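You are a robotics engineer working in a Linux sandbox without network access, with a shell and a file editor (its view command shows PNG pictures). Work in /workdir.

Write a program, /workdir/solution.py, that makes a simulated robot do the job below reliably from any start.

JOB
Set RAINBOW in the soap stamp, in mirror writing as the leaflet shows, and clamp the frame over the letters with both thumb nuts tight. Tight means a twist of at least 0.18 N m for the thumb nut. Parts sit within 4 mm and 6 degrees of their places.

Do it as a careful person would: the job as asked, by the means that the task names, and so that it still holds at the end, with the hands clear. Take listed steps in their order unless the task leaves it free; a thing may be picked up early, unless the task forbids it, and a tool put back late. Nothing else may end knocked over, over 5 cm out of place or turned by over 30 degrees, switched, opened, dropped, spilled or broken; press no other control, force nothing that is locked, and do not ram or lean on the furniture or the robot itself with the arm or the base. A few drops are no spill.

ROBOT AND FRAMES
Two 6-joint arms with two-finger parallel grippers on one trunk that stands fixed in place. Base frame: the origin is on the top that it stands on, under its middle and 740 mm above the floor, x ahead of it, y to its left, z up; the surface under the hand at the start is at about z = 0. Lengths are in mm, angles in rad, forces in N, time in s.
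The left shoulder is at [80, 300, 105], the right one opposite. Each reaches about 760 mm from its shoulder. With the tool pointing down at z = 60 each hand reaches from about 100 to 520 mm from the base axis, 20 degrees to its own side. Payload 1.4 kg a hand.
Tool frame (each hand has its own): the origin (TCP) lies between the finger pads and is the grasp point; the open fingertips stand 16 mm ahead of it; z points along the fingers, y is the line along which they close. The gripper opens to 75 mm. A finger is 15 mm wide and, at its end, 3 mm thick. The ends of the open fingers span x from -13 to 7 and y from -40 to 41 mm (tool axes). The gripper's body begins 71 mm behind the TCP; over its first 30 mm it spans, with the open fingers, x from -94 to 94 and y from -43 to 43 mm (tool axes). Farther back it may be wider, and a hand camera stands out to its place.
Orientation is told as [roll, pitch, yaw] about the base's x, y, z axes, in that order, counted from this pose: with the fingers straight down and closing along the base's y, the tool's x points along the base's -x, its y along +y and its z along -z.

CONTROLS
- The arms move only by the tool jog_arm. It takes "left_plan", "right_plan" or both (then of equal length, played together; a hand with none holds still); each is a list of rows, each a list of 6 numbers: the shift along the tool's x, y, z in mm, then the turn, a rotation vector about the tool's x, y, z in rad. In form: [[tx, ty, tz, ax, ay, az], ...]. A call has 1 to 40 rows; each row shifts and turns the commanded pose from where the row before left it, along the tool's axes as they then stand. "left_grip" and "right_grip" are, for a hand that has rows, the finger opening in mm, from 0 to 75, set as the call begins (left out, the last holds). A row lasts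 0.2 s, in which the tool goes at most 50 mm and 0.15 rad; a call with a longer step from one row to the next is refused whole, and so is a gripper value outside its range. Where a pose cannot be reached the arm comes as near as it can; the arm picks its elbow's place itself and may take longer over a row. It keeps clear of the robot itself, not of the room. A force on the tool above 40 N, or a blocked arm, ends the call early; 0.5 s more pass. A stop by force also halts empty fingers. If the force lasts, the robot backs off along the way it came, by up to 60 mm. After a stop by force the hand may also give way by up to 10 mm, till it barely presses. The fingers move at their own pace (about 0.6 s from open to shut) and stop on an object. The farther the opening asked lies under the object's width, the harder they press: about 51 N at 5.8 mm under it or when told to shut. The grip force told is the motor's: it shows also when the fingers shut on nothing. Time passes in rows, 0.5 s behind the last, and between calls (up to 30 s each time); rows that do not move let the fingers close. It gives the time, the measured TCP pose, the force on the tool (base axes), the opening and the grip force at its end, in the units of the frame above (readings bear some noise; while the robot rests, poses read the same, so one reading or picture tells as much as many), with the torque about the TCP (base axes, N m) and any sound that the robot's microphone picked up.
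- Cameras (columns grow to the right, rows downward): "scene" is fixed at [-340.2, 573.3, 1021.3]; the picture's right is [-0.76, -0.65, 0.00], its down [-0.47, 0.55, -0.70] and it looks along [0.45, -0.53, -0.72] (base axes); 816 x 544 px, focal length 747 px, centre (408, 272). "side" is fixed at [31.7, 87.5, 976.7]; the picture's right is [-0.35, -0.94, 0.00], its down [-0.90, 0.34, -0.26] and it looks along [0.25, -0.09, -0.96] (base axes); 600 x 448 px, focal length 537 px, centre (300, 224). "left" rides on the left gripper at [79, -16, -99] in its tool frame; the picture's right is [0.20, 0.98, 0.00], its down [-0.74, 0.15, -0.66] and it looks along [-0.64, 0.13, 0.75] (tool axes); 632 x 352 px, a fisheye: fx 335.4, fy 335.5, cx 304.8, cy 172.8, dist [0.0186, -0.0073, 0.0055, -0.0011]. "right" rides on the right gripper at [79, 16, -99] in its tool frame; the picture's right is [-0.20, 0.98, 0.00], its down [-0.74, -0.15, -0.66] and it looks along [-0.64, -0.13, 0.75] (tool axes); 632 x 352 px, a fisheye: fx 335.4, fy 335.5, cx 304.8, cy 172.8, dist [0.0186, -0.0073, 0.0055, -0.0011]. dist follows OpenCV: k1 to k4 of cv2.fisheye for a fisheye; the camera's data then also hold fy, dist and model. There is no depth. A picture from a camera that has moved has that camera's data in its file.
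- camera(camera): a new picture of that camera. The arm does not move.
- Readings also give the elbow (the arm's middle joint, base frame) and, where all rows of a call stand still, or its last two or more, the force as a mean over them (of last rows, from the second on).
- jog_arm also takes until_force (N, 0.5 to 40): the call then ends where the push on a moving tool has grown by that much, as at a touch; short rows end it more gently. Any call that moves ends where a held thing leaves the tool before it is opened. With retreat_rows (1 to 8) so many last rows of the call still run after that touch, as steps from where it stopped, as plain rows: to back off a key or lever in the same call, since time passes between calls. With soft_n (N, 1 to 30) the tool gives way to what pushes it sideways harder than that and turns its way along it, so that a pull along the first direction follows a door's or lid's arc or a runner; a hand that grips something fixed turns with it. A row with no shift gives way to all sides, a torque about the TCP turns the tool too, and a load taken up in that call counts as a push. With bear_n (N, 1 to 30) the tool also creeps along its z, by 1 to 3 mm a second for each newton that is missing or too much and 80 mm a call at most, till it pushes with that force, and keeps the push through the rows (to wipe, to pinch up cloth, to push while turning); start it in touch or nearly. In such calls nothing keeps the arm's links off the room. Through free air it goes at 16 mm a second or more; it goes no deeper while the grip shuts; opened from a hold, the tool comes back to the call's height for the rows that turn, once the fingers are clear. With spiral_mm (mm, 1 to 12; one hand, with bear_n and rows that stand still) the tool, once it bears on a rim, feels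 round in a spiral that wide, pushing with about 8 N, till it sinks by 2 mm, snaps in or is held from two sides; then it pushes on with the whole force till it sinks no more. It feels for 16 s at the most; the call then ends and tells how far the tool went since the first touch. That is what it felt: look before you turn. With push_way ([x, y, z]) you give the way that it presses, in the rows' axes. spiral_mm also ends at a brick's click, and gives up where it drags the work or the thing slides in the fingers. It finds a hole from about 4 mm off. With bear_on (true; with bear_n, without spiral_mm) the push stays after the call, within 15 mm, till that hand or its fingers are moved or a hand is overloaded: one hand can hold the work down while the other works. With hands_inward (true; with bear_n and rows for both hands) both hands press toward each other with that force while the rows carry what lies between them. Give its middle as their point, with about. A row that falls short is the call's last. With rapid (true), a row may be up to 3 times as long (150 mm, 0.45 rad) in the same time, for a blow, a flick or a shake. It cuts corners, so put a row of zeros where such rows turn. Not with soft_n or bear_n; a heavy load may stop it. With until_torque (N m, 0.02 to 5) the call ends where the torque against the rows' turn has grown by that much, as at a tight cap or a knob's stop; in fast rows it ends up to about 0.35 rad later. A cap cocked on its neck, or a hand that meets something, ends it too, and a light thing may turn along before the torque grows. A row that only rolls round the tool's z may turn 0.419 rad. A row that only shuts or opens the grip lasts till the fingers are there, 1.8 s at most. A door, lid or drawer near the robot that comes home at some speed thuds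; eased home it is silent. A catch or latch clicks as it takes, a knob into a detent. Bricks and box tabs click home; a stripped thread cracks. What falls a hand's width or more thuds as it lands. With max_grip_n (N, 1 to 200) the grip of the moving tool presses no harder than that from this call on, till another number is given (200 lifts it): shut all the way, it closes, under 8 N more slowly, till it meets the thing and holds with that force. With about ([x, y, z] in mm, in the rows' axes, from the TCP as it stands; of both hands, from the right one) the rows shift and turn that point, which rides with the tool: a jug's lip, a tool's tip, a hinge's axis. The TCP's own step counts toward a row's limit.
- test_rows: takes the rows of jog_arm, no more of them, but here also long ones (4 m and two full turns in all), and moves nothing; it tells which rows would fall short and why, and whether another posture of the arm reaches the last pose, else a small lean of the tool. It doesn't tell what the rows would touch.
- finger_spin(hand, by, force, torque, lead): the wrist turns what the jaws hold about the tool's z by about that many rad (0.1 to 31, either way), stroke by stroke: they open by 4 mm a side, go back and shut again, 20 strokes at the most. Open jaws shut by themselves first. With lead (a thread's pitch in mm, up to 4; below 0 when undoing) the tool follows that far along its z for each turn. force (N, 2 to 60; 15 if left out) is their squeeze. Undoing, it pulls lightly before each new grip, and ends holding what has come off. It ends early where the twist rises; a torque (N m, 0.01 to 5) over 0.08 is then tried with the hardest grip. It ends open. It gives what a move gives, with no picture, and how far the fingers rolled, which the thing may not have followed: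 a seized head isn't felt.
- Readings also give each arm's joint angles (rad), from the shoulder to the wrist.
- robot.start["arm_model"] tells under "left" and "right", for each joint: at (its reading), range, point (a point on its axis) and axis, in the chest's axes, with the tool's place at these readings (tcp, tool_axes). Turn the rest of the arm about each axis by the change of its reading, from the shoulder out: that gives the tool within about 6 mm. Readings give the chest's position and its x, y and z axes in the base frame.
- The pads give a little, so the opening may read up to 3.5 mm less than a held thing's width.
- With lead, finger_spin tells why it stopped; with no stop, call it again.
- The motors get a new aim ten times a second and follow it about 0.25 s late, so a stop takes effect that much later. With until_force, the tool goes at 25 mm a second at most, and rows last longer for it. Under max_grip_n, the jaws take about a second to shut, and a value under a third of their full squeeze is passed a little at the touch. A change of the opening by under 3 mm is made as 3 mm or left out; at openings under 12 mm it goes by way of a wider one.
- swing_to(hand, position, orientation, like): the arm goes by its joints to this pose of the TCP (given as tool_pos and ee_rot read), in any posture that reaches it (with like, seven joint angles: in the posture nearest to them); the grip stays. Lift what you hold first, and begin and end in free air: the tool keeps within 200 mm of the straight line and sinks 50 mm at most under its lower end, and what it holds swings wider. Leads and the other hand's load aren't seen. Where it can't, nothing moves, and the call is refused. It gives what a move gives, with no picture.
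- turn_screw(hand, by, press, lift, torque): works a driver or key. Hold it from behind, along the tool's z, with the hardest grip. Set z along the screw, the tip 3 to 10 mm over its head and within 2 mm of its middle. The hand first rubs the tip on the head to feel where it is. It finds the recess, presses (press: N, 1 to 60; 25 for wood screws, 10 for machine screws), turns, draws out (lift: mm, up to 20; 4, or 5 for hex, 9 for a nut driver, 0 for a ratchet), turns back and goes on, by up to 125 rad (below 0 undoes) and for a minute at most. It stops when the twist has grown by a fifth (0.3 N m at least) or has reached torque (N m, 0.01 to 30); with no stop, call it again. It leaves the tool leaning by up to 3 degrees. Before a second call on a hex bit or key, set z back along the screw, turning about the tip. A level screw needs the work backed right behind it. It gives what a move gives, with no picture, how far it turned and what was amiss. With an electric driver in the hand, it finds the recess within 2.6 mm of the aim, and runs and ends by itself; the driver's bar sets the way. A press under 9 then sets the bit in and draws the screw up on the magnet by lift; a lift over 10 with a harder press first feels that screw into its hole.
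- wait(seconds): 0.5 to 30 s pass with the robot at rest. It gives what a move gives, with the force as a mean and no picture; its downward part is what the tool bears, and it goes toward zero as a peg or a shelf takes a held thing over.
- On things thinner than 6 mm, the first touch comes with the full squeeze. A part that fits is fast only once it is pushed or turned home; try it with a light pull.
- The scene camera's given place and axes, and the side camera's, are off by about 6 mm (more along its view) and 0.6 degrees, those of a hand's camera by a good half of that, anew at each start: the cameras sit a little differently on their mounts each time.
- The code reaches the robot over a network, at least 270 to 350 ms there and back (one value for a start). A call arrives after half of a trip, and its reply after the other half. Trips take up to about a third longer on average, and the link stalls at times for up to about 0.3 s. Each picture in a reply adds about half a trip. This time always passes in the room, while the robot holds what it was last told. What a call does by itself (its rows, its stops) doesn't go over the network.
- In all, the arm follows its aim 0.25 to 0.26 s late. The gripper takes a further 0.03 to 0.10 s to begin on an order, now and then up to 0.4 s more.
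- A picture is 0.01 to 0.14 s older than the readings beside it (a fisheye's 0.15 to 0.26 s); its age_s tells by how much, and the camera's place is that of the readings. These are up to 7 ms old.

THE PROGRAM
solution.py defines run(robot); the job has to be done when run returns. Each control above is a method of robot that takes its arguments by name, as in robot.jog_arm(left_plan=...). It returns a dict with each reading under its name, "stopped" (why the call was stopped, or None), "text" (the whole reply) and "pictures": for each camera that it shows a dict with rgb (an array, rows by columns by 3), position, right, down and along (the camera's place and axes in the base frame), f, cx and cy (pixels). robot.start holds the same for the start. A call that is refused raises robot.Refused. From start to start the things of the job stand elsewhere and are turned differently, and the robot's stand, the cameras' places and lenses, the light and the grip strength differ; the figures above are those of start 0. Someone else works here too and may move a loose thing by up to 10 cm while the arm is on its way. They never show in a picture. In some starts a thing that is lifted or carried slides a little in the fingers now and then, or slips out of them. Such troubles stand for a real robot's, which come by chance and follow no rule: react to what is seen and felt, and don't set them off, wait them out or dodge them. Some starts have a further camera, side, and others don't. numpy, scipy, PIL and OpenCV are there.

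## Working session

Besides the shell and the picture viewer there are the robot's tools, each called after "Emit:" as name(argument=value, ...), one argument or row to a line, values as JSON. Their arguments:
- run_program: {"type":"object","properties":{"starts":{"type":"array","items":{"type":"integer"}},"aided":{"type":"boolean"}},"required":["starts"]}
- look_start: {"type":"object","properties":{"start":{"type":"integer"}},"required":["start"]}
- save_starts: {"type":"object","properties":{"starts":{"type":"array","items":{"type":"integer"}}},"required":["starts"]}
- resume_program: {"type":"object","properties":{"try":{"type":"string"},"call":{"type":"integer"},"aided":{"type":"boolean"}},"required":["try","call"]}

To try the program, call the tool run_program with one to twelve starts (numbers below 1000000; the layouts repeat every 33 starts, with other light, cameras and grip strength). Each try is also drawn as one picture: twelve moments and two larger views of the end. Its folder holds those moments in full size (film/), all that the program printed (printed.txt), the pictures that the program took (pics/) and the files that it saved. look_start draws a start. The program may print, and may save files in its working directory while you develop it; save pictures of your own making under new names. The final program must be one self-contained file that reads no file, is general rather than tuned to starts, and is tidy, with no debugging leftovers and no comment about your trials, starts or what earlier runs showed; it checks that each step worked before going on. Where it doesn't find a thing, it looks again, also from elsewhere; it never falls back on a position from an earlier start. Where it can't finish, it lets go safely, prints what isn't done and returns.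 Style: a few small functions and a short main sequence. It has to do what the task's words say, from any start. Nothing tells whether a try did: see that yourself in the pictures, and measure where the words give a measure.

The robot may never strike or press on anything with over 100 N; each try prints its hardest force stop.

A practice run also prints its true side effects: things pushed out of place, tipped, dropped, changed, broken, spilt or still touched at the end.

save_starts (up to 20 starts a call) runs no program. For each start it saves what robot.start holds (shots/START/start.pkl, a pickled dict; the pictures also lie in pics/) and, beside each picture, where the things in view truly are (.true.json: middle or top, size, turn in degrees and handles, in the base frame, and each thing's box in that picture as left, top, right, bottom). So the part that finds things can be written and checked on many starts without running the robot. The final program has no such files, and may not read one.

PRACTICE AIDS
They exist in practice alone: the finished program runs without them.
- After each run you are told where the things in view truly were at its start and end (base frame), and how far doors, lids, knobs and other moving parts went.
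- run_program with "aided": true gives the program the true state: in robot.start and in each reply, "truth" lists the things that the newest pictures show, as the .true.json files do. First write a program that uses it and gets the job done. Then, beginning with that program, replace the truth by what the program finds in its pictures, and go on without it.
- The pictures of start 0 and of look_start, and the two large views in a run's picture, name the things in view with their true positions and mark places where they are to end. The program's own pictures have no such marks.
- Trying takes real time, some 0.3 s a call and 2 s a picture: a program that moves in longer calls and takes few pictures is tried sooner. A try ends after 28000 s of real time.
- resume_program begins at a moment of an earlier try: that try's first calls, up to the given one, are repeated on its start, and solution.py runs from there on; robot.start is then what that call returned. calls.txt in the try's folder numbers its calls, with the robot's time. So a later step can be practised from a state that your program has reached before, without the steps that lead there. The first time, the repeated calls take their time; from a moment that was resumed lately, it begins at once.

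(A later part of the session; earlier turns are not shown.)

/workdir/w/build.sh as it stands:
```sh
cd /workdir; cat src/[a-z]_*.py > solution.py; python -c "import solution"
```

View /workdir/w/m1.png

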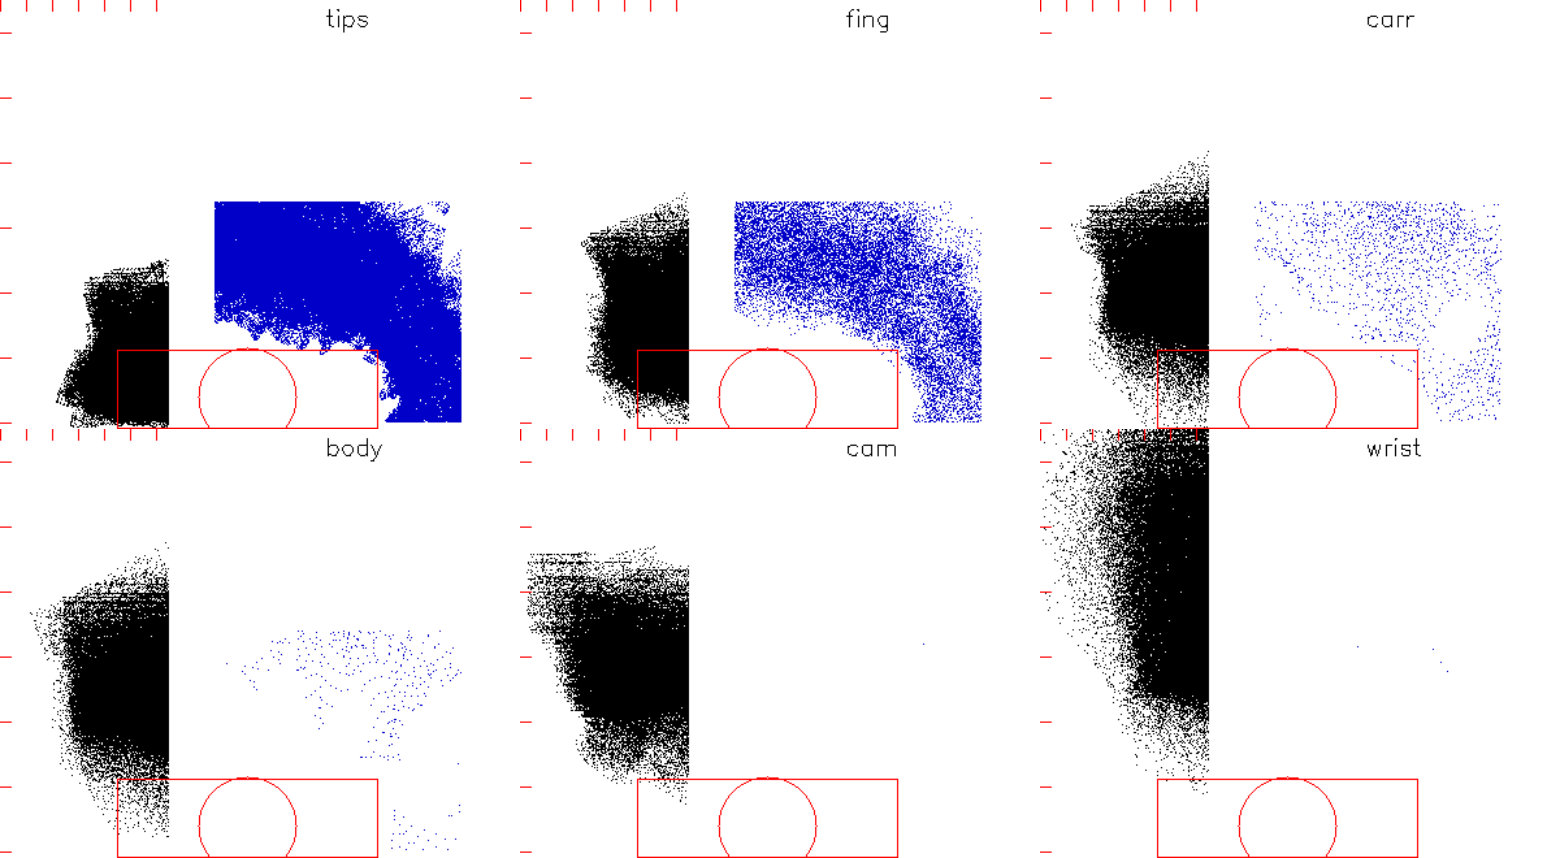

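```bash
cd /workdir; sh w/build.sh; wc -l src/*.py; cat src/a_geo.py src/b_shape.py
```

```text
   86 src/a_geo.py
  125 src/b_shape.py
  252 src/c_view.py
  198 src/d_arm.py
  185 src/e_world.py
  149 src/f_plan.py
  100 src/g_grasp.py
  281 src/h_skill.py
   51 src/y_main.py
   99 src/z_debug.py
 1526 total
import functools
from contextlib import suppress

import cv2
import numpy as np
from scipy import ndimage
from scipy.spatial import ConvexHull
from scipy.spatial.transform import Rotation

X, Y, Z = np.eye(3)
DEG = np.pi / 180


# ---------------------------------------------------------------- geometry

def pose(place=(0, 0, 0), turn=(0, 0, 0)):
    """4x4 poses from places and rotation vectors; leading axes broadcast."""
    place, turn = np.broadcast_arrays(np.asarray(place, float), np.asarray(turn, float))
    out = np.zeros(place.shape[:-1] + (4, 4))
    out[..., :3, :3] = Rotation.from_rotvec(turn.reshape(-1, 3).copy()).as_matrix().reshape(turn.shape + (3,))
    out[..., :3, 3], out[..., 3, 3] = place, 1
    return out


def turn(axis, angle):
    return pose(turn=np.multiply.outer(angle, axis))


def twist(six):
    return pose(six[..., :3], six[..., 3:])


def untwist(m):
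    return np.concatenate([m[..., :3, 3], Rotation.from_matrix(m[..., :3, :3]).as_rotvec()], -1)


def grid(*axes):
    return np.stack(np.meshgrid(*axes, indexing="ij"), -1).reshape(-1, len(axes)).astype(float)


def carry(m, points):
    return points @ np.swapaxes(m[..., :3, :3], -1, -2) + m[..., None, :3, 3]


def between(a, b, steps):
    """Poses on the straight way from a (left out) to b."""
    return a @ twist(np.linspace(0, 1, steps + 1)[1:, None] * untwist(inv(a) @ b))


def alike(a, b, distance, angle):
    change = untwist(inv(a) @ b)
    return norm(change[:3]) < distance and norm(change[3:]) < angle


inv, norm = np.linalg.inv, np.linalg.norm
DOWN = turn(Y, np.pi)


# ---------------------------------------------------------------- kinematics

LINKS = pose([(0, 0, 0), (20, 0, 0), (0, 0, 264), (-60, 0, 245), (0, 0, 74), (0, 0, 0), (44, 0, 166.25)])
AXES = [Z, Y, Y, Y, X, Z]
LOW, HIGH = np.array([(-2.5, -1.536, 0.35, -1.536, -1.536, -2.059), (2.5, 2.059, 3.054, 1.536, 1.536, 2.059)])


def forward(q, joints=6):
    """The tool's pose in the arm's own frame, or that of one of its links."""
    m = np.eye(4)
    for i in range(joints):
        m = m @ LINKS[i] @ turn(AXES[i], q[..., i])
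    return m @ LINKS[joints]


def inverse(m):
    """The joint angles for poses in the arm's own frame, elbow up."""
    x, y, z = np.moveaxis((m @ inv(LINKS[6]))[..., :3, 3], -1, 0)
    swing = np.arctan2(y, x)
    r = turn(Z, -swing) @ m
    pitch = np.arctan2(r[..., 0, 2], r[..., 2, 2]) % (2 * np.pi)
    out, up = np.hypot(x, y) - 20 - 74 * np.sin(pitch), z - 74 * np.cos(pitch)
    upper, fore = 264, np.hypot(60, 245)
    bend = np.arccos(np.clip((out ** 2 + up ** 2 - upper ** 2 - fore ** 2) / (2 * upper * fore), -1, 1))
    shoulder = np.arctan2(out, up) - np.arctan2(fore * np.sin(bend), upper + fore * np.cos(bend))
    elbow = bend + np.arctan2(60, 245)
    return np.stack([swing, shoulder, elbow, pitch - shoulder - elbow,
                     np.arcsin(np.clip(-r[..., 1, 2], -1, 1)), np.arctan2(r[..., 1, 0], r[..., 1, 1])], -1)


# ---------------------------------------------------------------- shapes

def box(x, y, low, high):
    return grid((-x / 2, x / 2), (-y / 2, y / 2), (low, high))


def disc(radius, low, high, x=0, sides=16):
    angle, z = grid(np.arange(sides) * 2 * np.pi / sides, (low, high)).T
    return np.c_[x + radius * np.cos(angle), radius * np.sin(angle), z]


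def unit(v):
    return v / (norm(v, axis=-1, keepdims=True) + 1e-12)


def depth(solid, points):
    """How far points lie outside a convex solid that is given by its planes."""
    return (points @ solid[:, :3].T + solid[:, 3]).max(-1)


def edge_samples(corners, step):
    """Rows of (point, tangent, normal of one face, normal of the other) along a convex solid's edges."""
    hull, rows = ConvexHull(corners), []
    for i, j in ((i, j) for i, near in enumerate(hull.neighbors) for j in near if i < j):
        left, right = hull.equations[[i, j], :3]
        a, b = corners[np.intersect1d(*hull.simplices[[i, j]])]
        count = max(1, round(norm(b - a) / step)) if left @ right < 0.999 else 0
        rows += [(a + (b - a) * (k + 0.75) / (count + 0.5), unit(b - a), left, right) for k in range(count)]
    return np.array(rows)


def face_samples(corners, step):
    """Rows of (point, normal) spread evenly over a convex solid."""
    hull = ConvexHull(corners)
    a, b, c = np.swapaxes(corners[hull.simplices], 0, 1)
    share = np.cumsum(np.r_[0, norm(np.cross(b - a, c - a), axis=1) / 2 / step ** 2])
    n = np.arange(0.5, share[-1])
    face, part = np.divmod(np.interp(n, share, np.arange(len(share))), 1)
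    k, u, v = face.astype(int), np.sqrt(part)[:, None], (n * 0.618 % 1)[:, None]
    return np.stack([a[k] + u * (b[k] - a[k] + v * (c[k] - b[k])), hull.equations[k, :3]], 1)


class Shape:
    """A rigid body of convex parts. `patches` paint the faces inside them in another colour."""

    def __init__(self, colour, parts, step, holes=(), patches=(), rests=(np.eye(4),), rounding=0.0):
        planes = lambda corners: np.unique(ConvexHull(corners).equations.round(6), axis=0)
        self.colour, self.parts, self.step, self.rounding = colour, parts, step, rounding
        self.corners = np.vstack(parts)
        self.solids = [planes(part) for part in parts]
        self.middle = (self.corners.min(0) + self.corners.max(0)) / 2
        self.radius = norm(self.corners - self.middle, axis=1).max()
        self.skin = self.exposed([face_samples(part, step) for part in parts])
        self.outline = edge_samples(self.corners, step * 1.5)
        self.edges = self.exposed([edge_samples(part, min(step / 2, 4)) for part in parts])
        self.edges[:, 0] -= rounding * unit(self.edges[:, 2] + self.edges[:, 3])
        for hole in holes:
            rim = edge_samples(hole, 3)
            rim[:, 2:] = np.where(abs(rim[:, 2:, 2:]) > 0.9, rim[:, 2:], 0)
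            self.edges = np.vstack([self.edges, rim[rim[:, 2:, 2].any(1)]])
        self.paint = np.full(len(self.skin), COLOURS.index(colour))
        for other, patch in patches:
            self.paint[depth(planes(patch), self.skin[:, 0]) < 0.1] = COLOURS.index(other)
        self.pale = np.isin(self.paint, [COLOURS.index("white"), COLOURS.index("wood")])
        self.rests = self.grounded(np.array(rests))

    def grounded(self, poses, level=0):
        """The poses, shifted up or down until the shape touches that level."""
        return pose(np.multiply.outer(level - carry(poses, self.corners)[..., 2].min(-1), Z)) @ poses

    def exposed(self, samples):
        """Drops the samples of each part that touch another part."""
        return np.vstack([rows[np.all([(depth(solid, rows[:, 0]) > 0.05) | (i == j)
                                       for j, solid in enumerate(self.solids)], 0)] for i, rows in enumerate(samples)])


HUES = dict(red=(0.37, 0.275), orange=(0.235, 0.335), yellow=(0.075, 0.37), green=(-0.235, 0.18), teal=(-0.21, -0.06),
            blue=(-0.08, -0.21), purple=(0.12, -0.11), brass=(0.14, 0.32), wood=(0.06, 0.135), grey=(0, 0.035))
WOOD = np.float32([125, 98, 68])
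COLOURS = [*HUES, "white", "black", "beech"]

LETTERS = dict(R=("red", 13), A=("orange", 14), I=("yellow", 10), N=("green", 14), B=("teal", 13), O=("blue", 14),
               W=("purple", 17))
TALL, FLOOR, DECK, POCKET, STUD, STUD_TOP = 29, 17, 22, 98, 88, 40


def block_shape(colour, width):
    rests = [np.eye(4), turn(X, np.pi)] + [turn(axis, side * angle * DEG) for axis, angle in ((Y, 90), (X, 100))
                                           for side in (1, -1)]
    return Shape(colour, [box(width, 20, 6, TALL), box(width, 28, 0, 6)], 3.6, rests=rests, rounding=0.2,
                 patches=[("white", box(20, 22, TALL, TALL + 1))])


@functools.cache
def fingers(opening):
    """Both fingers in the tool's frame, from their cross-sections."""
    cuts = [(16, (-5, 4.2), (0, 2.2)), (8, (-13, 5.8), (0, 4.2)), (-10.4, (-29.3, 5.8), (0.9, 7.6)),
            (-50.4, (-65.3, 5.8), (3.4, 24.2))]
    cuts = [grid(x, y, [z]) + Y * opening / 2 for z, x, y in cuts]
    shape = Shape("black", [np.vstack(pair) * (1, side, 1) for pair in zip(cuts, cuts[1:]) for side in (1, -1)], 6)
    shape.outline = shape.edges = shape.edges[shape.edges[:, 0, 2] > -42]
    return shape


@functools.cache
def hand_points(opening):
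    """Points on the hand's outside in the tool's frame: fingers, their carriers, body, camera and wrist."""
    parts = [box(96, opening + 80, -72, -52) - 42 * X, box(102, 94, -101, -72) - 43 * X,
             box(34, 66, -125, -86) + 80 * X, disc(38, -250, -101, -44, 8)]
    parts = fingers(opening).parts + parts
    return np.vstack(parts + [edge_samples(part, np.interp(part[:, 2].min(), (-70, -10), (25, 3)))[:, 0] for part in parts])


HAND_HULL = hand_points(34)[ConvexHull(hand_points(34)).vertices]
WINDOW = box(99, 21.7, 0, 8)
STAMP = Shape("white", [box(210, 44, 0, DECK)] + [disc(2.7, DECK, STUD_TOP, x, 8) for x in (-STUD, STUD)], 11,
              holes=[box(POCKET, 29.2, FLOOR, DECK)])
FRAME = Shape("black", [box(204, 40, 0, 8)], 9, holes=[WINDOW], patches=[("wood", WINDOW)])
NUT = Shape("brass", [disc(12.5, 0, 12)], 3.6, rounding=0.35, patches=[("black", disc(2.5, 0, 12))])
RACK = Shape("beech", [box(216, 44, 0, 12)], 11)
PALM = Shape("black", [box(102, 150, -101, -54) - 43 * X], 40)
TRUNK = Shape("black", [disc(50, 0, 90), disc(30, 90, 600)], 60)
FOOT = Shape("black", [box(76, 204, 0, 10), disc(40, 10, 190)], 40)
```

```bash
cd /workdir; cat src/c_view.py
```

```text
# ---------------------------------------------------------------- pictures

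def hue(rgb):
    r, g, b = np.moveaxis(rgb / (rgb.sum(-1, keepdims=True) + 6), -1, 0)
    return np.stack([(r - g) / 2 ** 0.5, (r + g - 2 * b) / 6 ** 0.5], -1)


def ramp(value, start, end):
    return np.clip((value - start) / (end - start), 0, 1)


def colour_maps(rgb, cast):
    """For each of COLOURS, how well each pixel fits it. The wooden top, of about the hue `cast`, is the white balance."""
    rgb = cv2.GaussianBlur(rgb, (0, 0), 0.6)
    glare = ramp(rgb[..., 0], 238, 248) * ramp(rgb[..., 1] - rgb[..., 2], 20, 35)
    wood = np.float32((norm(hue(rgb) - cast, axis=-1) < 0.04) & (rgb.sum(-1) > 110))[..., None]
    mean = ((rgb * wood).sum((0, 1)) + 1000 * WOOD) / (wood.sum() + 1000)
    top = (cv2.blur(rgb * wood, (91, 91)) + 0.05 * mean) / (cv2.blur(wood, (91, 91))[..., None] + 0.05)
    tint, light = hue(rgb * WOOD / mean), rgb.sum(-1) / top.sum(-1)
    centres = dict(HUES, wood=hue(top * WOOD / mean))
    far = np.array([((tint - np.float32(centre)) ** 2).sum(-1) for centre in centres.values()])
    maps = np.exp((far.min(0) - far) / 0.0015)
    maps = dict(zip(HUES, maps / maps.sum(0)))
    maps["yellow"], maps["brass"] = (np.maximum(maps[one] + 0.6 * maps[other], glare)
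                                     for one, other in (("yellow", "brass"), ("brass", "yellow")))
    pale = maps["wood"] * ramp(light, 1.5, 1.9)
    maps["wood"] = maps["wood"] - pale
    maps["white"] = cv2.morphologyEx(maps["grey"] * ramp(light, 0.7, 1.1) + pale, cv2.MORPH_CLOSE, np.ones((3, 3)))
    maps["black"] = (maps["grey"] + maps["wood"] * ramp(light, 0.5, 0.35)) * ramp(light, 1.15, 0.85)
    maps["beech"] = maps["wood"] * ramp(light, 1.05, 1.2)
    return np.float32(list(maps.values()))


CONTRASTS = np.float32([(0.58, 0.58, 0.58), (1.4, -1.4, 0), (0.8, 0.8, -1.6)]).T


def line_maps(rgb):
    """For each of eight directions, how near each pixel is to a clear edge that runs that way (0 to 1)."""
    level = cv2.GaussianBlur(rgb, (0, 0), 0.9) @ CONTRASTS
    down, right = np.gradient(level, axis=(0, 1)) / np.sqrt(level[..., :1].clip(0) + 30)
    doubled = ((down - 1j * right) ** 2).sum(-1)
    strength, maps = np.minimum(np.sqrt(abs(doubled)) * 1.2, 1) ** 2, []
    for angle in np.arange(8) * np.pi / 4:
        near = np.float32(strength * np.exp(3 * np.cos(np.angle(doubled) - angle) - 3))
        for _ in range(8):
            near = np.maximum(near, 0.75 * cv2.dilate(near, None))
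        maps.append(cv2.GaussianBlur(near, (0, 0), 1))
    return np.array(maps)


def camera_pose(picture):
    axes = np.transpose([picture["right"], picture["down"], picture["along"]])
    return pose(picture["position"], Rotation.from_matrix(axes).as_rotvec())


class View:
    """A fisheye picture. place(x) is the camera's pose for the estimator's state x."""

    def __init__(self, picture, place, cast):
        self.rgb, self.place = np.float32(picture["rgb"]), place
        self.focal = np.array([picture["f"], picture["fy"]])
        self.centre, self.bend = np.array([picture["cx"], picture["cy"]]), picture["dist"]
        self.maps, self.lines = colour_maps(self.rgb, cast), line_maps(self.rgb)
        self.rays = self.pixel_rays()
        self.free = np.pad(np.full(np.subtract(self.rays.shape[:2], 2), 1e4, np.float32), 1)
        self.layers, self.seen = {}, set()
        self.focus(None)

    def stretch(self, angle):
        return angle * np.polyval([*self.bend[::-1], 1], angle ** 2)

    def project(self, points):
        off = np.hypot(points[..., :1], points[..., 1:2]) + 1e-9
        return points[..., :2] * (self.stretch(np.arctan2(off, points[..., 2:])) / off) * self.focal + self.centre

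    def pixel_rays(self):
        """The line of sight of every second pixel."""
        flat = (np.stack(np.indices(self.rgb.shape[:2])[::-1, ::2, ::2], -1) + 0.5 - self.centre) / self.focal
        angles = np.linspace(0, 1.5, 400)
        angle = np.interp(norm(flat, axis=-1, keepdims=True), self.stretch(angles), angles)
        return np.float32(np.concatenate([unit(flat) * np.sin(angle), np.cos(angle)], -1))

    def pixels(self, points):
        """Rows and columns of points in the camera's frame, and whether nothing known hides them."""
        at = (self.project(points) + 0.5).astype(int)
        row, column = at[..., 1].clip(0, self.rgb.shape[0] - 1), at[..., 0].clip(0, self.rgb.shape[1] - 1)
        return row, column, np.einsum("...i,...i", points, points) < self.near[row // 2, column // 2] ** 2

    def sample(self, at):
        flat = np.float32(at).reshape(len(at), -1, 2)
        return cv2.remap(self.rgb, flat, None, cv2.INTER_LINEAR).reshape(at.shape[:-1] + (3,))

    def draw(self, key, shape, place, margin):
        """Notes how far away a shape, grown by the margin, stands in each pixel."""
        layer = self.layers[key] = self.free.copy()
        for part, solid in zip(shape.parts, shape.solids):
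            corners = carry(place, part)
            middle = corners.mean(0)
            sine = (norm(corners - middle, axis=1).max() + 2 * margin) / norm(middle)
            cone = self.rays @ unit(middle) > (np.sqrt(1 - sine ** 2) if sine < 1 else -1)
            hit = first_hit(solid @ inv(place) - (0, 0, 0, margin), np.zeros(3), self.rays[cone])
            layer[cone] = np.minimum(layer[cone], hit)

    def focus(self, key, shaded=False):
        """From now on, everything drawn but this counts as hiding what lies behind it.
        In the hand's shade, pale faces may look like wood."""
        self.dull = 0.85 * shaded * self.maps[[COLOURS.index(name) for name in ("wood", "grey", "white")]].sum(0).clip(0, 1)
        self.near = np.min([self.free] + [layer for other, layer in self.layers.items() if other is not key], 0)


def first_hit(solid, eye, rays):
    """After how many of its lengths each ray from the eye enters a convex solid; inf if never."""
    rate = rays @ solid[:, :3].T + 1e-12
    cross = -(solid[:, :3] @ eye + solid[:, 3]) / rate
    enter, leave = np.where(rate < 0, cross, 0).max(1), np.where(rate > 0, cross, np.inf).min(1)
    return np.where(enter < leave, enter, np.inf)


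def faces(eye, points, normals):
    return eye @ normals.T - (points * normals).sum(1)


def match(view, shape, poses):
    """For poses in the camera's frame: how well the shape's colours fill its outline and stop there (-1 to 1),
    and the share of it that is in sight."""
    eye = inv(poses)[:, :3, 3]
    points, normals = np.swapaxes(shape.skin, 0, 1)
    facing = faces(eye, points, normals).clip(0)
    row, column, clear = view.pixels(carry(poses, points))
    seen = facing * clear
    fill = np.maximum(view.maps[shape.paint, row, column], shape.pale * view.dull[row, column])
    inside = (seen * fill).sum(1) / (seen.sum(1) + 1e-6)
    points, _, left, right = np.swapaxes(shape.outline, 0, 1)
    row, column, clear = view.pixels(carry(poses, points + (left + right) * shape.step * 0.5))
    brink = clear * (faces(eye, points, left) * faces(eye, points, right) < 0)
    outside = (brink * view.maps[COLOURS.index(shape.colour), row, column]).sum(1) / (brink.sum(1) + 1)
    return inside - outside, seen.sum(1) / (facing.sum(1) + 1e-6)


def showing(edges, eye):
    """Which edges face the eye; blunt ones show only as part of the outline."""
    points, _, left, right = np.swapaxes(edges, 0, 1)
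    one, other = faces(eye, points, left) > 0, faces(eye, points, right) > 0
    return np.where((left * right).sum(1) > 0.6, one != other, one | other)


def merit(view, shape, poses):
    """How well both the colours and the edges of a shape fit at these poses in the camera's frame."""
    fit, share = match(view, shape, poses)
    edges = shape.edges[::1 + len(shape.edges) // 160]
    points = carry(poses, edges[:, 0])
    way = view.project(carry(poses, edges[:, 0] + edges[:, 1])) - view.project(points)
    slant = np.round(np.arctan2(way[..., 1], way[..., 0]) * 8 / np.pi).astype(int) % 8
    row, column, clear = view.pixels(points)
    shown = clear * showing(edges, inv(poses)[:, :3, 3])
    return (fit + (shown * view.lines[slant, row, column]).sum(1) / (shown.sum(1) + 5)) * share ** 0.25 / 2


def climb(view, shape, poses, vary, to_camera=np.eye(4), rounds=11, count=90):
    """The best fitting pose near the given ones, and its worth; vary(poses, random numbers) makes new ones."""
    for i in range(rounds + 1):
        worth = merit(view, shape, to_camera @ poses)
        best = poses[np.argsort(-worth)[:6]]
        poses = np.vstack([best, vary(best[np.arange(count) % len(best)], RANDOM.normal(0, 0.76 ** i, (count, 6)))])
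    return best[0], worth.max()


def nudge(poses, six, shape):
    """Shifts poses and turns them about the shape's middle, in the axes that they are given in."""
    middles = carry(poses, shape.middle[None])[..., 0, :]
    return pose(middles + six[..., :3], six[..., 3:]) @ pose(-middles) @ poses


def resting(shape, spots, count):
    """Random resting poses with the shape's middle over one of the spots; it stands upright in many."""
    rests = shape.rests[RANDOM.integers(-2, len(shape.rests), count).clip(0)]
    turns = np.outer(RANDOM.uniform(-np.pi, np.pi, count), Z)
    centred = pose(-carry(rests, shape.middle[None])[:, 0] * (1, 1, 0)) @ rests
    return pose(spots[RANDOM.integers(len(spots), size=count)], turns) @ centred


def search(view, camera, shape, spots):
    """The best fitting poses of a shape over the given spots of the top, with their worth. A block may also lean."""
    to_camera, found = inv(camera), []
    shows = cv2.blur(view.maps[COLOURS.index(shape.colour)], (int(shape.step * 3),) * 2) > 0.4
    shows &= cv2.blur(view.maps[COLOURS.index("wood")], (int(shape.radius + 60),) * 2) > 0.15
    row, column, clear = view.pixels(carry(to_camera, spots + Z * shape.middle[2]))
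    spots = spots[shows[row, column] & clear]
    if len(spots) < 3:
        return found
    poses = resting(shape, spots, 500 * int(np.clip(len(spots) / 20, 3, 12)))
    fit, share = np.hstack([match(view, shape, to_camera @ some) for some in np.split(poses, len(poses) // 500)])
    worth = fit * np.sqrt(share)
    poses = poses[np.argsort(-worth)][:(worth > 0.25).sum()]
    steps = shape.step * np.array([1, 1, 0, 0, 0, 1.5 / shape.radius])
    while len(poses) and len(found) < 6:
        middles, upright = carry(poses, shape.middle[None])[:, 0], poses[:, 2, 2] > 0.9
        close = (norm(middles - middles[0], axis=1) < max(25, shape.radius * 0.4)) & (upright == upright[0])
        place, worth = climb(view, shape, poses[close][:200], lambda m, six: nudge(m, six * steps, shape), to_camera)
        found.append((place, worth))
        if len(shape.rests) > 1 and upright[0] and worth > 0.42:
            lean = lambda m, six: shape.grounded(nudge(m, six * (2, 2, 0, 0.15, 0.15, 0.15), shape), place[2, 3])
            leaning, worth = climb(view, shape, place[None], lean, to_camera, 14)
            found += [(leaning, worth - 0.06)] * int(leaning[2, 2] < 0.985)
        poses = poses[~close]
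    return sorted(found, key=lambda item: -item[1])


def visible_edges(view, shape, place, height):
    """Points and tangents of the edges that show with the shape at this place in the camera's frame.
    height(points) tells how far its points lie over the top, which hides the lowest edges."""
    eye = inv(place)[:3, 3]
    points, tangents = shape.edges[:, 0], shape.edges[:, 1]
    keep = showing(shape.edges, eye) & (height(points) > 2.5) & view.pixels(carry(place, points))[2]
    for solid in shape.solids:
        keep &= first_hit(solid + (0, 0, 0, 0.8), eye, points - eye) > 1
    return points[keep], tangents[keep]


def edge_offsets(view, at, across, reach):
    """How far from each pixel, along its normal, the nearest clear edge lies, and how strong it is."""
    offsets = np.arange(-reach - 1.5, reach + 1.6, 0.5)
    along = np.multiply.outer([-1.2, 0, 1.2], across[:, ::-1] * (1, -1))
    strips = view.sample(at[:, None, None] + offsets[:, None, None] * across[:, None, None] + along.swapaxes(0, 1)[:, None])
    level = strips.mean(2) @ CONTRASTS
    slope = level[:, 3:-1] - level[:, 1:-3] + (level[:, 4:] - level[:, :-4]) / 2
    strength = norm(slope, axis=-1) / np.sqrt(level[:, 2:-2, 0] + 30)
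    before, here, after, offsets = strength[:, :-2], strength[:, 1:-1], strength[:, 2:], offsets[3:-3]
    peak = here * ((here >= before) & (here > after))
    best = np.arange(len(at)), (np.minimum(peak, 3 + peak / 5) * np.exp(-(offsets / reach) ** 2)).argmax(1)
    fine = (before - after)[best] / ((before + after - 2 * here)[best] - 1e-9)
    return offsets[best[1]] + fine.clip(-1, 1) / 4, peak[best]


def edge_terms(view, shape, place, points, tangents, reach):
    """The normal equations for the twist that lays these edge points on the picture's edges, and the share
    of them that lie on one. Rounded edges make the shape's size, and so its distance, uncertain."""
    at = view.project(carry(place, points))
    across = unit(view.project(carry(place, points + tangents * 0.1)) - at)[:, ::-1] * (-1, 1)
    offset, strength = edge_offsets(view, at, across, reach)
    rate = ((view.project(carry(place @ twist(np.eye(6) * 1e-3), points)) - at) * across).sum(-1) * 1e3
    weight = (strength / 2 - 0.3).clip(0, 1) / (1 + (3 * offset / reach) ** 2)
    weight *= 2 * min(1, 40 / (weight.sum() + 1e-9))
    farther = place[:3, 3] @ place[:3, :3] @ rate[:3] * shape.rounding ** 2 / 3.5
    unexplained = np.eye(len(at)) - np.outer(farther, weight * farther) / (1 + weight @ farther ** 2)
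    offset = unexplained @ offset
    return rate * weight @ unexplained @ rate.T, rate @ (weight * offset), np.mean((strength > 1) & (abs(offset) < 0.9))


RANDOM = np.random.default_rng(0)
```

```bash
cd /workdir; cat src/d_arm.py src/e_world.py
```

```text
# ---------------------------------------------------------------- belief and arms

class Trouble(Exception):
    """A step did not work out."""


class Blocked(Trouble):
    """The robot's own body is in the way; nothing has moved."""


class Belief:
    """One Gaussian over all that is not known exactly (a Kalman filter), in parts of six numbers."""

    def __init__(self):
        self.x, self.cov = np.zeros(0), np.zeros((0, 0))

    def add(self, sigma, mean=0):
        self.x, self.cov = np.pad(self.x, (0, 6)), np.pad(self.cov, (0, 6))
        part = slice(len(self.x) - 6, len(self.x))
        self.reset(part, sigma)
        self.x[part] = mean
        return part

    def reset(self, part, sigma, keep=0.0):
        self.x[part] *= keep
        self.cov[part] *= keep
        self.cov[:, part] *= keep
        self.cov[part, part] += (1 - keep ** 2) * np.diag(np.square(sigma))

    def loosen(self, part, sigma):
        self.cov[part, part] += np.diag(np.square(sigma))

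    def linearise(self, place, x):
        places = place(x + np.eye(len(x) + 1, len(x)) * 1e-4)
        return places[-1], untwist(inv(places[-1]) @ places[:-1]).T * 1e4

    def weigh(self, x, rate, firmness, pull):
        """The state and covariance after a measurement with these normal equations, linearised at x,
        and how surprising it is."""
        spread = rate @ self.cov @ rate.T
        mix = inv(np.eye(6) + firmness @ spread)
        push, gain = mix @ (pull + firmness @ rate @ (x - self.x)), self.cov @ rate.T
        cov = self.cov - gain @ mix @ firmness @ gain.T
        return self.x + gain @ push, (cov + cov.T) / 2, push @ spread @ push


FRICTION = np.array([9, 19, 18, 19, 20, 16]) * 1e-3    # how far each joint trails its aim
BACKLASH = np.array([3.5, 1.7, 0, 2.6, 2.6, 1.7]) * 1e-3
SAG = np.array([0, 2, 1, 0, 0, 0]) * 1e-3
JITTER = np.array([1.3, 1.3, 1.3, 2, 2, 2]) * 1e-3


class Arm:
    """Moves an arm by its true pose: the readings, corrected by errors that the belief learns from pictures."""

    def __init__(self, robot, side, belief):
        self.robot, self.side, self.belief = robot, side, belief
        self.sign = 1 if side == "right" else -1
        self.mirror = np.array([self.sign, 1, 1, 1, self.sign, self.sign])
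        self.base = pose((60, -300 * self.sign, 105))
        self.offsets = belief.add(np.array([0.5, 0.7, 0.9, 3, 2.5, 3.5]) * DEG, np.array([0, 0.4, 0.3, 0, 0, 0]) * DEG)
        self.footing = belief.add([1.5, 2, 2.5, 0.008, 0.01, 0.004], [-2, 0, 4, 0, -DEG, 0])
        self.lens = belief.add([2.5, 2.5, 4.5, 0.005, 0.005, 0.005])
        self.jitter = belief.add(JITTER)
        self.aim, self.adrift, self.held, self.casts = None, True, None, []
        self.read(robot.start)
        self.first, self.mount = self.q, inv(self.base @ forward(self.q)) @ camera_pose(robot.start["pictures"][side])

    def read(self, reply):
        self.reply, self.opening = reply, reply[self.side + "_opening"]
        turned = Rotation.from_euler("xyz", reply[self.side + "_ee_rot"]).as_rotvec()
        self.locate(pose(reply[self.side + "_tool_pos"], turned) @ DOWN)

    def locate(self, reading):
        q = inverse(inv(self.base) @ reading)
        self.aim = q if self.aim is None else self.aim
        self.q = q - BACKLASH * np.tanh((self.aim - q) / 0.006)

    def origin(self, x):
        """The arm's own frame. Whatever the joints' offsets, the tool starts near where it is read."""
        read, shifted = (forward(self.first + offsets)[..., :3, 3] for offsets in (0, x[..., self.offsets]))
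        return self.base @ pose(read) @ twist(x[..., self.footing]) @ pose(-shifted)

    def tool(self, q=None, x=None):
        q, x = self.q if q is None else q, self.belief.x if x is None else x
        return self.origin(x) @ forward(q + x[..., self.offsets] + x[..., self.jitter])

    def pose(self, x=None):
        return self.tool(x=x)

    def solve(self, places):
        x = self.belief.x
        return inverse(inv(self.origin(x)) @ places) - x[self.offsets] - x[self.jitter]

    def leeway(self, q):
        """How far joint angles stay within their limits, with room for the aim to lead them."""
        return np.minimum(q - LOW, HIGH - q).min(-1) - 0.05

    def raised(self, places, heights):
        """Joint angles for poses lifted straight up; the tool leans outward where the wrist needs that."""
        places = pose(np.multiply.outer(heights, Z)) @ places
        for _ in range(10):
            q = self.solve(places)
            over = np.maximum(q[..., 3] - HIGH[3] + 0.05, 0)[..., None]
            if over.max() < 0.005:
                break
            lean = np.stack([np.sin(q[..., 0]), -np.cos(q[..., 0]), 0 * q[..., 0]], -1) * np.minimum(over * 0.4, 0.15)
            places = pose(places[..., :3, 3], lean) @ pose(-places[..., :3, 3]) @ places
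        return q

    def rows(self, aims):
        """Rows for jog_arm that lead through these joint aims. Each makes up for the rounding of the one before."""
        aims = np.vstack([self.aim, aims])
        counts = np.ceil(abs(np.diff(aims, axis=0)) @ (0.55, 0.55, 0.5, 0.3, 0.25, 0.1) / 0.045
                         + 1e-6).clip(np.ceil(abs(np.diff(aims, axis=0)).sum(1) / 0.145))
        places = forward(np.vstack([aims[:1]] + [np.linspace(a, b, int(n) + 1)[1:] for a, b, n in zip(aims, aims[1:], counts)]))
        rows, sent = [], places[0]
        for place in places[1:]:
            rows.append([round(float(value), 1 if i < 3 else 4) for i, value in enumerate(untwist(inv(sent) @ place))])
            sent = sent @ twist(np.array(rows[-1]))
        self.aim = inverse(sent)
        return rows

    def play(self, aims, rest=2, grip=None, **options):
        aims = np.clip(aims, LOW + 0.003, HIGH - 0.003)
        rows = self.rows(aims) + [[0] * 6] * rest
        if grip is not None:
            options[self.side + "_grip"] = float(np.clip(grip, 0, 75))
        for i in range(0, len(rows), 40):
            reply = self.robot.jog_arm(**{self.side + "_plan": rows[i:i + 40]}, **options)
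            if reply["stopped"] or "short by" in reply["text"]:
                self.resume(reply)
                raise Trouble(f"the {self.side} arm was stopped: {reply['stopped'] or 'out of reach'}")
        self.read(reply)

    def resume(self, reply):
        """Takes up a reply after which the arm's aim is known only roughly."""
        self.aim, self.adrift = None, True
        self.read(reply)

    def realign(self):
        """In free air: sets the aim to a known value again."""
        q, s = np.clip(self.q, LOW + 0.03, HIGH - 0.03), self.sign
        place = self.base @ forward(q)
        with suppress(self.robot.Refused):
            reply = self.robot.swing_to(hand=self.side, position=place[:3, 3].tolist(),
                                        orientation=Rotation.from_matrix((place @ DOWN)[:3, :3]).as_euler("xyz").tolist(),
                                        like=[s * q[0], q[1], 0, q[2], q[3], np.pi / 2 + s * q[4], s * q[5]])
            self.aim, self.adrift = q, False
            self.read(reply)

    def leading(self, path):
        """The aims that lead the joints along a path: each is ahead of it by the joint's friction."""
        lead, aims, band = self.aim + SAG - self.q, [], FRICTION + BACKLASH
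        for before, q in zip(np.vstack([self.q, path]), path):
            lead = np.clip(lead + 15 * (q - before), -band, band)
            aims.append(q + lead - SAG)
        return np.clip(aims, LOW + 0.003, HIGH - 0.003)

    def manages(self, path):
        """Asks the robot whether the arm can follow a joint path without meeting the robot itself."""
        aims = self.leading(path)[::-1][::len(path) // 40 + 1][::-1]
        places = forward(np.vstack([self.aim, aims]))
        rows = untwist(inv(places[:-1]) @ places[1:]).round(4).tolist()
        return "short" not in self.robot.test_rows(**{self.side + "_plan": rows})["text"]

    def follow(self, path, **options):
        self.play(self.leading(path), **options)

    def glide(self, *places, step=4, **options):
        """Moves the tool in straight lines through the poses, about step mm a row."""
        ways = [between(a, b, 1 + int(norm(untwist(inv(a) @ b) * (1, 1, 1, 60, 60, 60)) / step))
                for a, b in zip((self.tool(), *places), places)]
        self.follow(self.raised(np.vstack(ways), 0), **options)

    def settle(self, place):
        """In free air: corrects each joint's aim, by way of its friction, until the tool rests at a pose."""
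        goal, band = self.raised(place, 0), FRICTION + BACKLASH
        for _ in range(4):
            miss, lead = goal - self.q, self.aim + SAG - self.q
            if alike(self.tool(), self.tool(goal), 0.8, 0.008):
                break
            lead = np.sign(miss) * np.maximum(np.sign(miss) * lead, 0.9 * band)
            self.play([np.where(abs(miss) > 0.0015, self.q + 0.8 * miss + lead - SAG, self.aim)])

    def grip(self, opening, force=200):
        """Sets the fingers; the arm stops pressing on anything."""
        self.follow([self.q], rest=9, grip=opening, max_grip_n=force)

    def view(self):
        picture = self.robot.camera(camera=self.side)["pictures"][self.side]
        self.locate(camera_pose(picture) @ inv(self.mount))
        self.belief.reset(self.jitter, JITTER, keep=0.6)
        self.casts.append(np.median(hue(np.float32(picture["rgb"][:120])), axis=(0, 1)))
        q = self.q
        return View(picture, lambda x: self.tool(q, x) @ self.mount @ twist(x[..., self.lens]), np.median(self.casts, axis=0))


# ---------------------------------------------------------------- things and looking

STROKES = dict(    # the letters that have a right way up, seen from above; a face spans -10 to 10 both ways
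    R=[(6, -7), (6, 6), (3, 7), (-2, 7), (-5, 5), (-5, 2), (-2, 0), (6, -0.5), (-1, -0.5), (-5.5, -7)],
    A=[(-6, -6.5), (0, 6.5), (6, -6.5), (4.3, -2.7), (-4.3, -2.7)],
    B=[(6, 0.6), (-3, 0.6), (-5, 3.5), (-3, 6.5), (4, 7), (6, 5.5), (6, -5.5), (3, -7), (-3, -6.7), (-6, -3.5), (-3, 0.6)],
    W=[(-7, 6.3), (-3.6, -6.5), (0, 2.5), (3.6, -6.5), (7, 6.3)])
LOOSE, FLAT = np.array([40, 40, 2, 0.08, 0.08, 0.5]), np.array([40, 40, 0.3, 0.003, 0.003, 0.5])
IN_HAND = np.array([1.2, 0.3, 1.2, 0.01, 0.03, 0.01])
STANDING = np.array([3, 3, 1, 0.006, 0.006, 0.12])
SEATS = dict(letter=([2.5, 3, 0.2, 0.004, 0.06, 0.06], [6, 2, 2, 0.1, 0.2, 0.2]),
             black=([1.5, 1.5, 4, 0.04, 0.03, 0.01], [2.5, 2.5, 2.5, 0.08, 0.03, 0.05]),
             brass=([1.5, 1.5, 2, 0.02, 0.02, 0], [3, 3, 3, 0.2, 0.2, 4]))
SHIFT = np.array([40, 40, 0, 0, 0, 1])
FARTHEST = np.array([14, 14, 14, 0.3, 0.3, 0.3])
PROVEN = 0.66    # a thing that has fitted this well is no longer searched for
HALF_TURN = turn(Z, np.pi)


class Thing:
    """Something on the top or in a hand. It is `sure` while the pictures show it where it is thought to be."""

    def __init__(self, name, shape, belief, sigma=LOOSE):
        self.name, self.shape, self.belief, self.sigma = name, shape, belief, sigma
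        self.part = belief.add(sigma)
        self.anchor, self.holder, self.sure, self.worth, self.upright = None, None, False, 0, 0
        self.grasp = None

    def put(self, anchor, sigma, holder=None):
        self.anchor, self.holder = anchor, holder
        self.belief.reset(self.part, sigma)

    def local(self, x=None):
        return nudge(self.anchor, (self.belief.x if x is None else x)[..., self.part], self.shape)

    def pose(self, x=None):
        return self.holder.pose(x) @ self.local(x) if self.holder else self.local(x)

    def middle(self):
        return carry(self.pose(), self.shape.middle[None])[0]


def track(view, thing, least=0.45, shaded=False):
    """Fits a thing near where it is thought to be and updates the belief.
    Tells whether it is there, or None if too little of it is in sight."""
    belief, shape = thing.belief, thing.shape
    relative = lambda x: inv(view.place(x)) @ thing.pose(x)
    x = belief.x
    place, rate = belief.linearise(relative, x)
    view.focus(thing, shaded)
    if match(view, shape, place[None])[1] < 0.15:
        return None
    root = np.linalg.cholesky(inv(inv(rate @ belief.cov @ rate.T + np.eye(6) * 1e-9) + np.diag(FARTHEST ** -2)))
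    guesses = place @ twist(RANDOM.normal(size=(400, 6)) @ root.T * np.linspace(0, 1.6, 400)[:, None])
    found, _ = climb(view, shape, guesses, lambda m, six: m @ twist(six @ root.T * 0.6))
    coarse = np.diag(np.repeat([1, shape.radius ** 2 / 9], 3))
    for reach in (0, 0, 3.5, 3, 2, 2):
        if reach:
            points, tangents = visible_edges(view, shape, place, lambda p: carry(thing.pose(x), p)[:, 2])
            if len(points) < 20:
                return None
            firmness, pull, support = edge_terms(view, shape, place, points, tangents, reach)
        else:
            firmness, pull = coarse, coarse @ untwist(inv(place) @ found)
        x, cov, surprise = belief.weigh(x, rate, firmness, pull)
        place, rate = belief.linearise(relative, x)
    (fit,), (share,) = match(view, shape, place[None])
    note("track", view, thing, place, points, least, fit=fit, share=share, support=support, surprise=surprise)
    if fit < 0.3 or support < least or surprise > 30:
        return False if share > 0.5 else None
    belief.x, belief.cov = x, cov
    thing.worth = max(thing.worth - 0.03 * share * (thing.worth < PROVEN), merit(view, shape, place[None])[0])
    return True


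def read_letter(view, block):
    """Gathers evidence on which way up a block's letter stands, and turns its pose round if need be."""
    place = inv(view.place(block.belief.x)) @ block.pose()
    face = grid(np.linspace(-8, 8, 13), np.linspace(-8.5, 8.5, 17))
    points = np.c_[face * (LETTERS[block.name][1] / 20, 1), np.full(len(face), TALL)]
    points = carry(place, points + grid((-0.8, 0, 0.8), (-0.8, 0, 0.8), [0])[:, None])
    if unit(place[:3, 3]) @ place[:3, 2] > -0.3 or view.pixels(points)[2].mean() < 0.95:
        return
    strokes = np.array(STROKES[block.name])
    ink = np.linspace(strokes[:-1], strokes[1:], 12).reshape(-1, 2)
    drawn = np.exp(-norm((face[:, None] - ink) * (1, 1.4), axis=-1).min(1) ** 2 / 5)
    likeness = np.corrcoef(-view.sample(view.project(points)).sum(-1), [drawn, drawn[::-1]])[:-2, -2:].max(0)
    block.upright += (likeness[0] - likeness[1]) * (200 / norm(place[:3, 3])) ** 2
    note("letter", view, block, place, upright=block.upright)
    if block.upright < 0:
        block.anchor, block.upright = block.anchor @ HALF_TURN, -block.upright


class World:
    def __init__(self, robot):
        self.robot, self.belief = robot, Belief()
        self.arms = [Arm(robot, side, self.belief) for side in ("right", "left")]
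        make = lambda name, shape, sigma=LOOSE: Thing(name, shape, self.belief, sigma)
        self.stamp, self.rack = make("stamp", STAMP, FLAT), make("rack", RACK, FLAT * (1, 1, 5, 5, 5, 1))
        self.frame = make("frame", FRAME, LOOSE * (1, 1, 0.5, 0.15, 0.15, 1))
        self.blocks = [make(letter, block_shape(*LETTERS[letter])) for letter in LETTERS]
        self.nuts = [make(f"nut {i}", NUT, LOOSE * (1, 1, 0.5, 0.25, 0.25, 0)) for i in (1, 2)]
        self.things = [self.stamp, self.frame, *self.blocks, *self.nuts, self.rack]
        for arm in self.arms:
            arm.jaws = make("fingers", fingers(75))
            arm.jaws.put(np.eye(4), [0.1, 0.1, 0.1, 0, 0, 0], arm)
        self.own = [(TRUNK, pose(-30 * X))] + [(FOOT, pose(arm.base[:3, 3] * (1, 1, 0))) for arm in self.arms]
        self.spots = np.stack(np.meshgrid(np.arange(-60, 640, 4.0), np.arange(-680, 680, 4), 0, indexing="ij"), -1)[:, :, 0]
        self.votes, self.room = np.zeros(self.spots.shape[:2]), np.full(self.spots.shape[:2], 40.0)

    def standing(self):
        return [thing for thing in self.things if thing.anchor is not None and thing.holder not in self.arms]

    def draw(self, view, things):
        to_camera = inv(view.place(self.belief.x))
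        for thing in things:
            view.layers.pop(thing, None)
            if thing.sure:
                view.draw(thing, thing.shape, to_camera @ thing.pose(), 1)

    def look(self, arm, *wanted):
        """Takes a picture with a hand camera, updates all that it shows and searches it for what is missing.
        Returns the view; its `seen` holds the things that were recognised."""
        view = arm.view()
        for thing in (thing for thing in wanted if thing.holder is not self.stamp):
            self.belief.loosen(thing.part, IN_HAND if thing.holder in self.arms else np.minimum(thing.sigma, SHIFT / thing.shape.radius))
        if not arm.jaws.sure and arm.opening > 74:
            arm.jaws.sure = track(view, arm.jaws)
        for i, (shape, place) in enumerate(self.own + [(fingers(round(arm.opening)), arm.tool()), (PALM, arm.tool())]):
            view.draw(i, shape, inv(view.place(self.belief.x)) @ place, 1.2)
        self.draw(view, self.things)
        for thing in sorted(self.things, key=lambda thing: (not thing.sure, not thing.holder in self.arms, thing.shape.radius < 60)):
            there = None
            near = thing.sure and not thing.holder and norm(thing.middle() - view.place(self.belief.x)[:3, 3]) < 320
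            if near or thing in wanted and (thing.sure or thing is self.stamp and thing.anchor is not None):
                there = track(view, thing, shaded=thing in wanted)
            if there is False and thing is not self.stamp and not thing.holder:
                thing.sure, thing.worth = False, 0
            if thing.worth < PROVEN and not thing.holder and self.seek(view, thing):
                there = True
            thing.sure |= bool(there)
            self.draw(view, [thing] * (there is not None))
            if there:
                view.seen.add(thing)
                if thing.name in STROKES:
                    read_letter(view, thing)
        note("look", view, self, arm, wanted, view.seen)
        return view

    def seek(self, view, thing):
        """Searches the top near a camera for a thing."""
        camera, spots = view.place(self.belief.x), self.spots.reshape(-1, 3)
        spots = spots[norm(spots - camera[:3, 3], axis=1) < 380]
        for base, top in ((self.stamp, DECK - 2), (self.rack, 11)):
            if base.sure and thing not in (self.stamp, self.rack):
                spots[depth(base.shape.solids[0], carry(inv(base.pose()), spots + 6 * Z)) < 0, 2] = top
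        before = thing.anchor, self.belief.x.copy(), self.belief.cov.copy()
        view.focus(thing)
        for place, worth in search(view, camera, thing.shape, spots):
            note("lead", thing, place, worth)
            if worth > max(0.45, thing.worth + 0.03) and match(view, thing.shape, (inv(camera) @ place)[None])[1] > 0.7:
                thing.put(place if place[0, 1] >= 0 else place @ HALF_TURN, thing.sigma)
                if track(view, thing, 0.6):
                    thing.upright = 0
                    return True
                thing.anchor, self.belief.x, self.belief.cov = before[0], before[1].copy(), before[2].copy()
        return False

    def chart(self, views):
        """Maps how far each spot of the top is from clutter, which is wherever the pictures do not show it bare."""
        for view in views:
            self.draw(view, self.things)
            view.focus(None)
            row, column, clear = view.pixels(carry(inv(view.place(self.belief.x)), self.spots))
            self.votes += clear * (view.maps[COLOURS.index("wood"), row, column] - 0.4)
        for thing in self.standing():
            local = carry(inv(thing.pose()), self.spots + Z * thing.middle()[2])
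            self.votes[depth(thing.shape.solids[0], local) < (18 if thing is self.stamp else 8)] = 9
        for shape, place in self.own:
            self.votes[depth(shape.solids[0], carry(inv(place), self.spots + Z)) < 8] = 9
        clutter = ndimage.binary_opening(self.votes < 0, np.ones((3, 3)))
        self.room = 4 * (ndimage.distance_transform_edt(~clutter) - ndimage.distance_transform_edt(clutter))
        note("chart", self, len(views))
```

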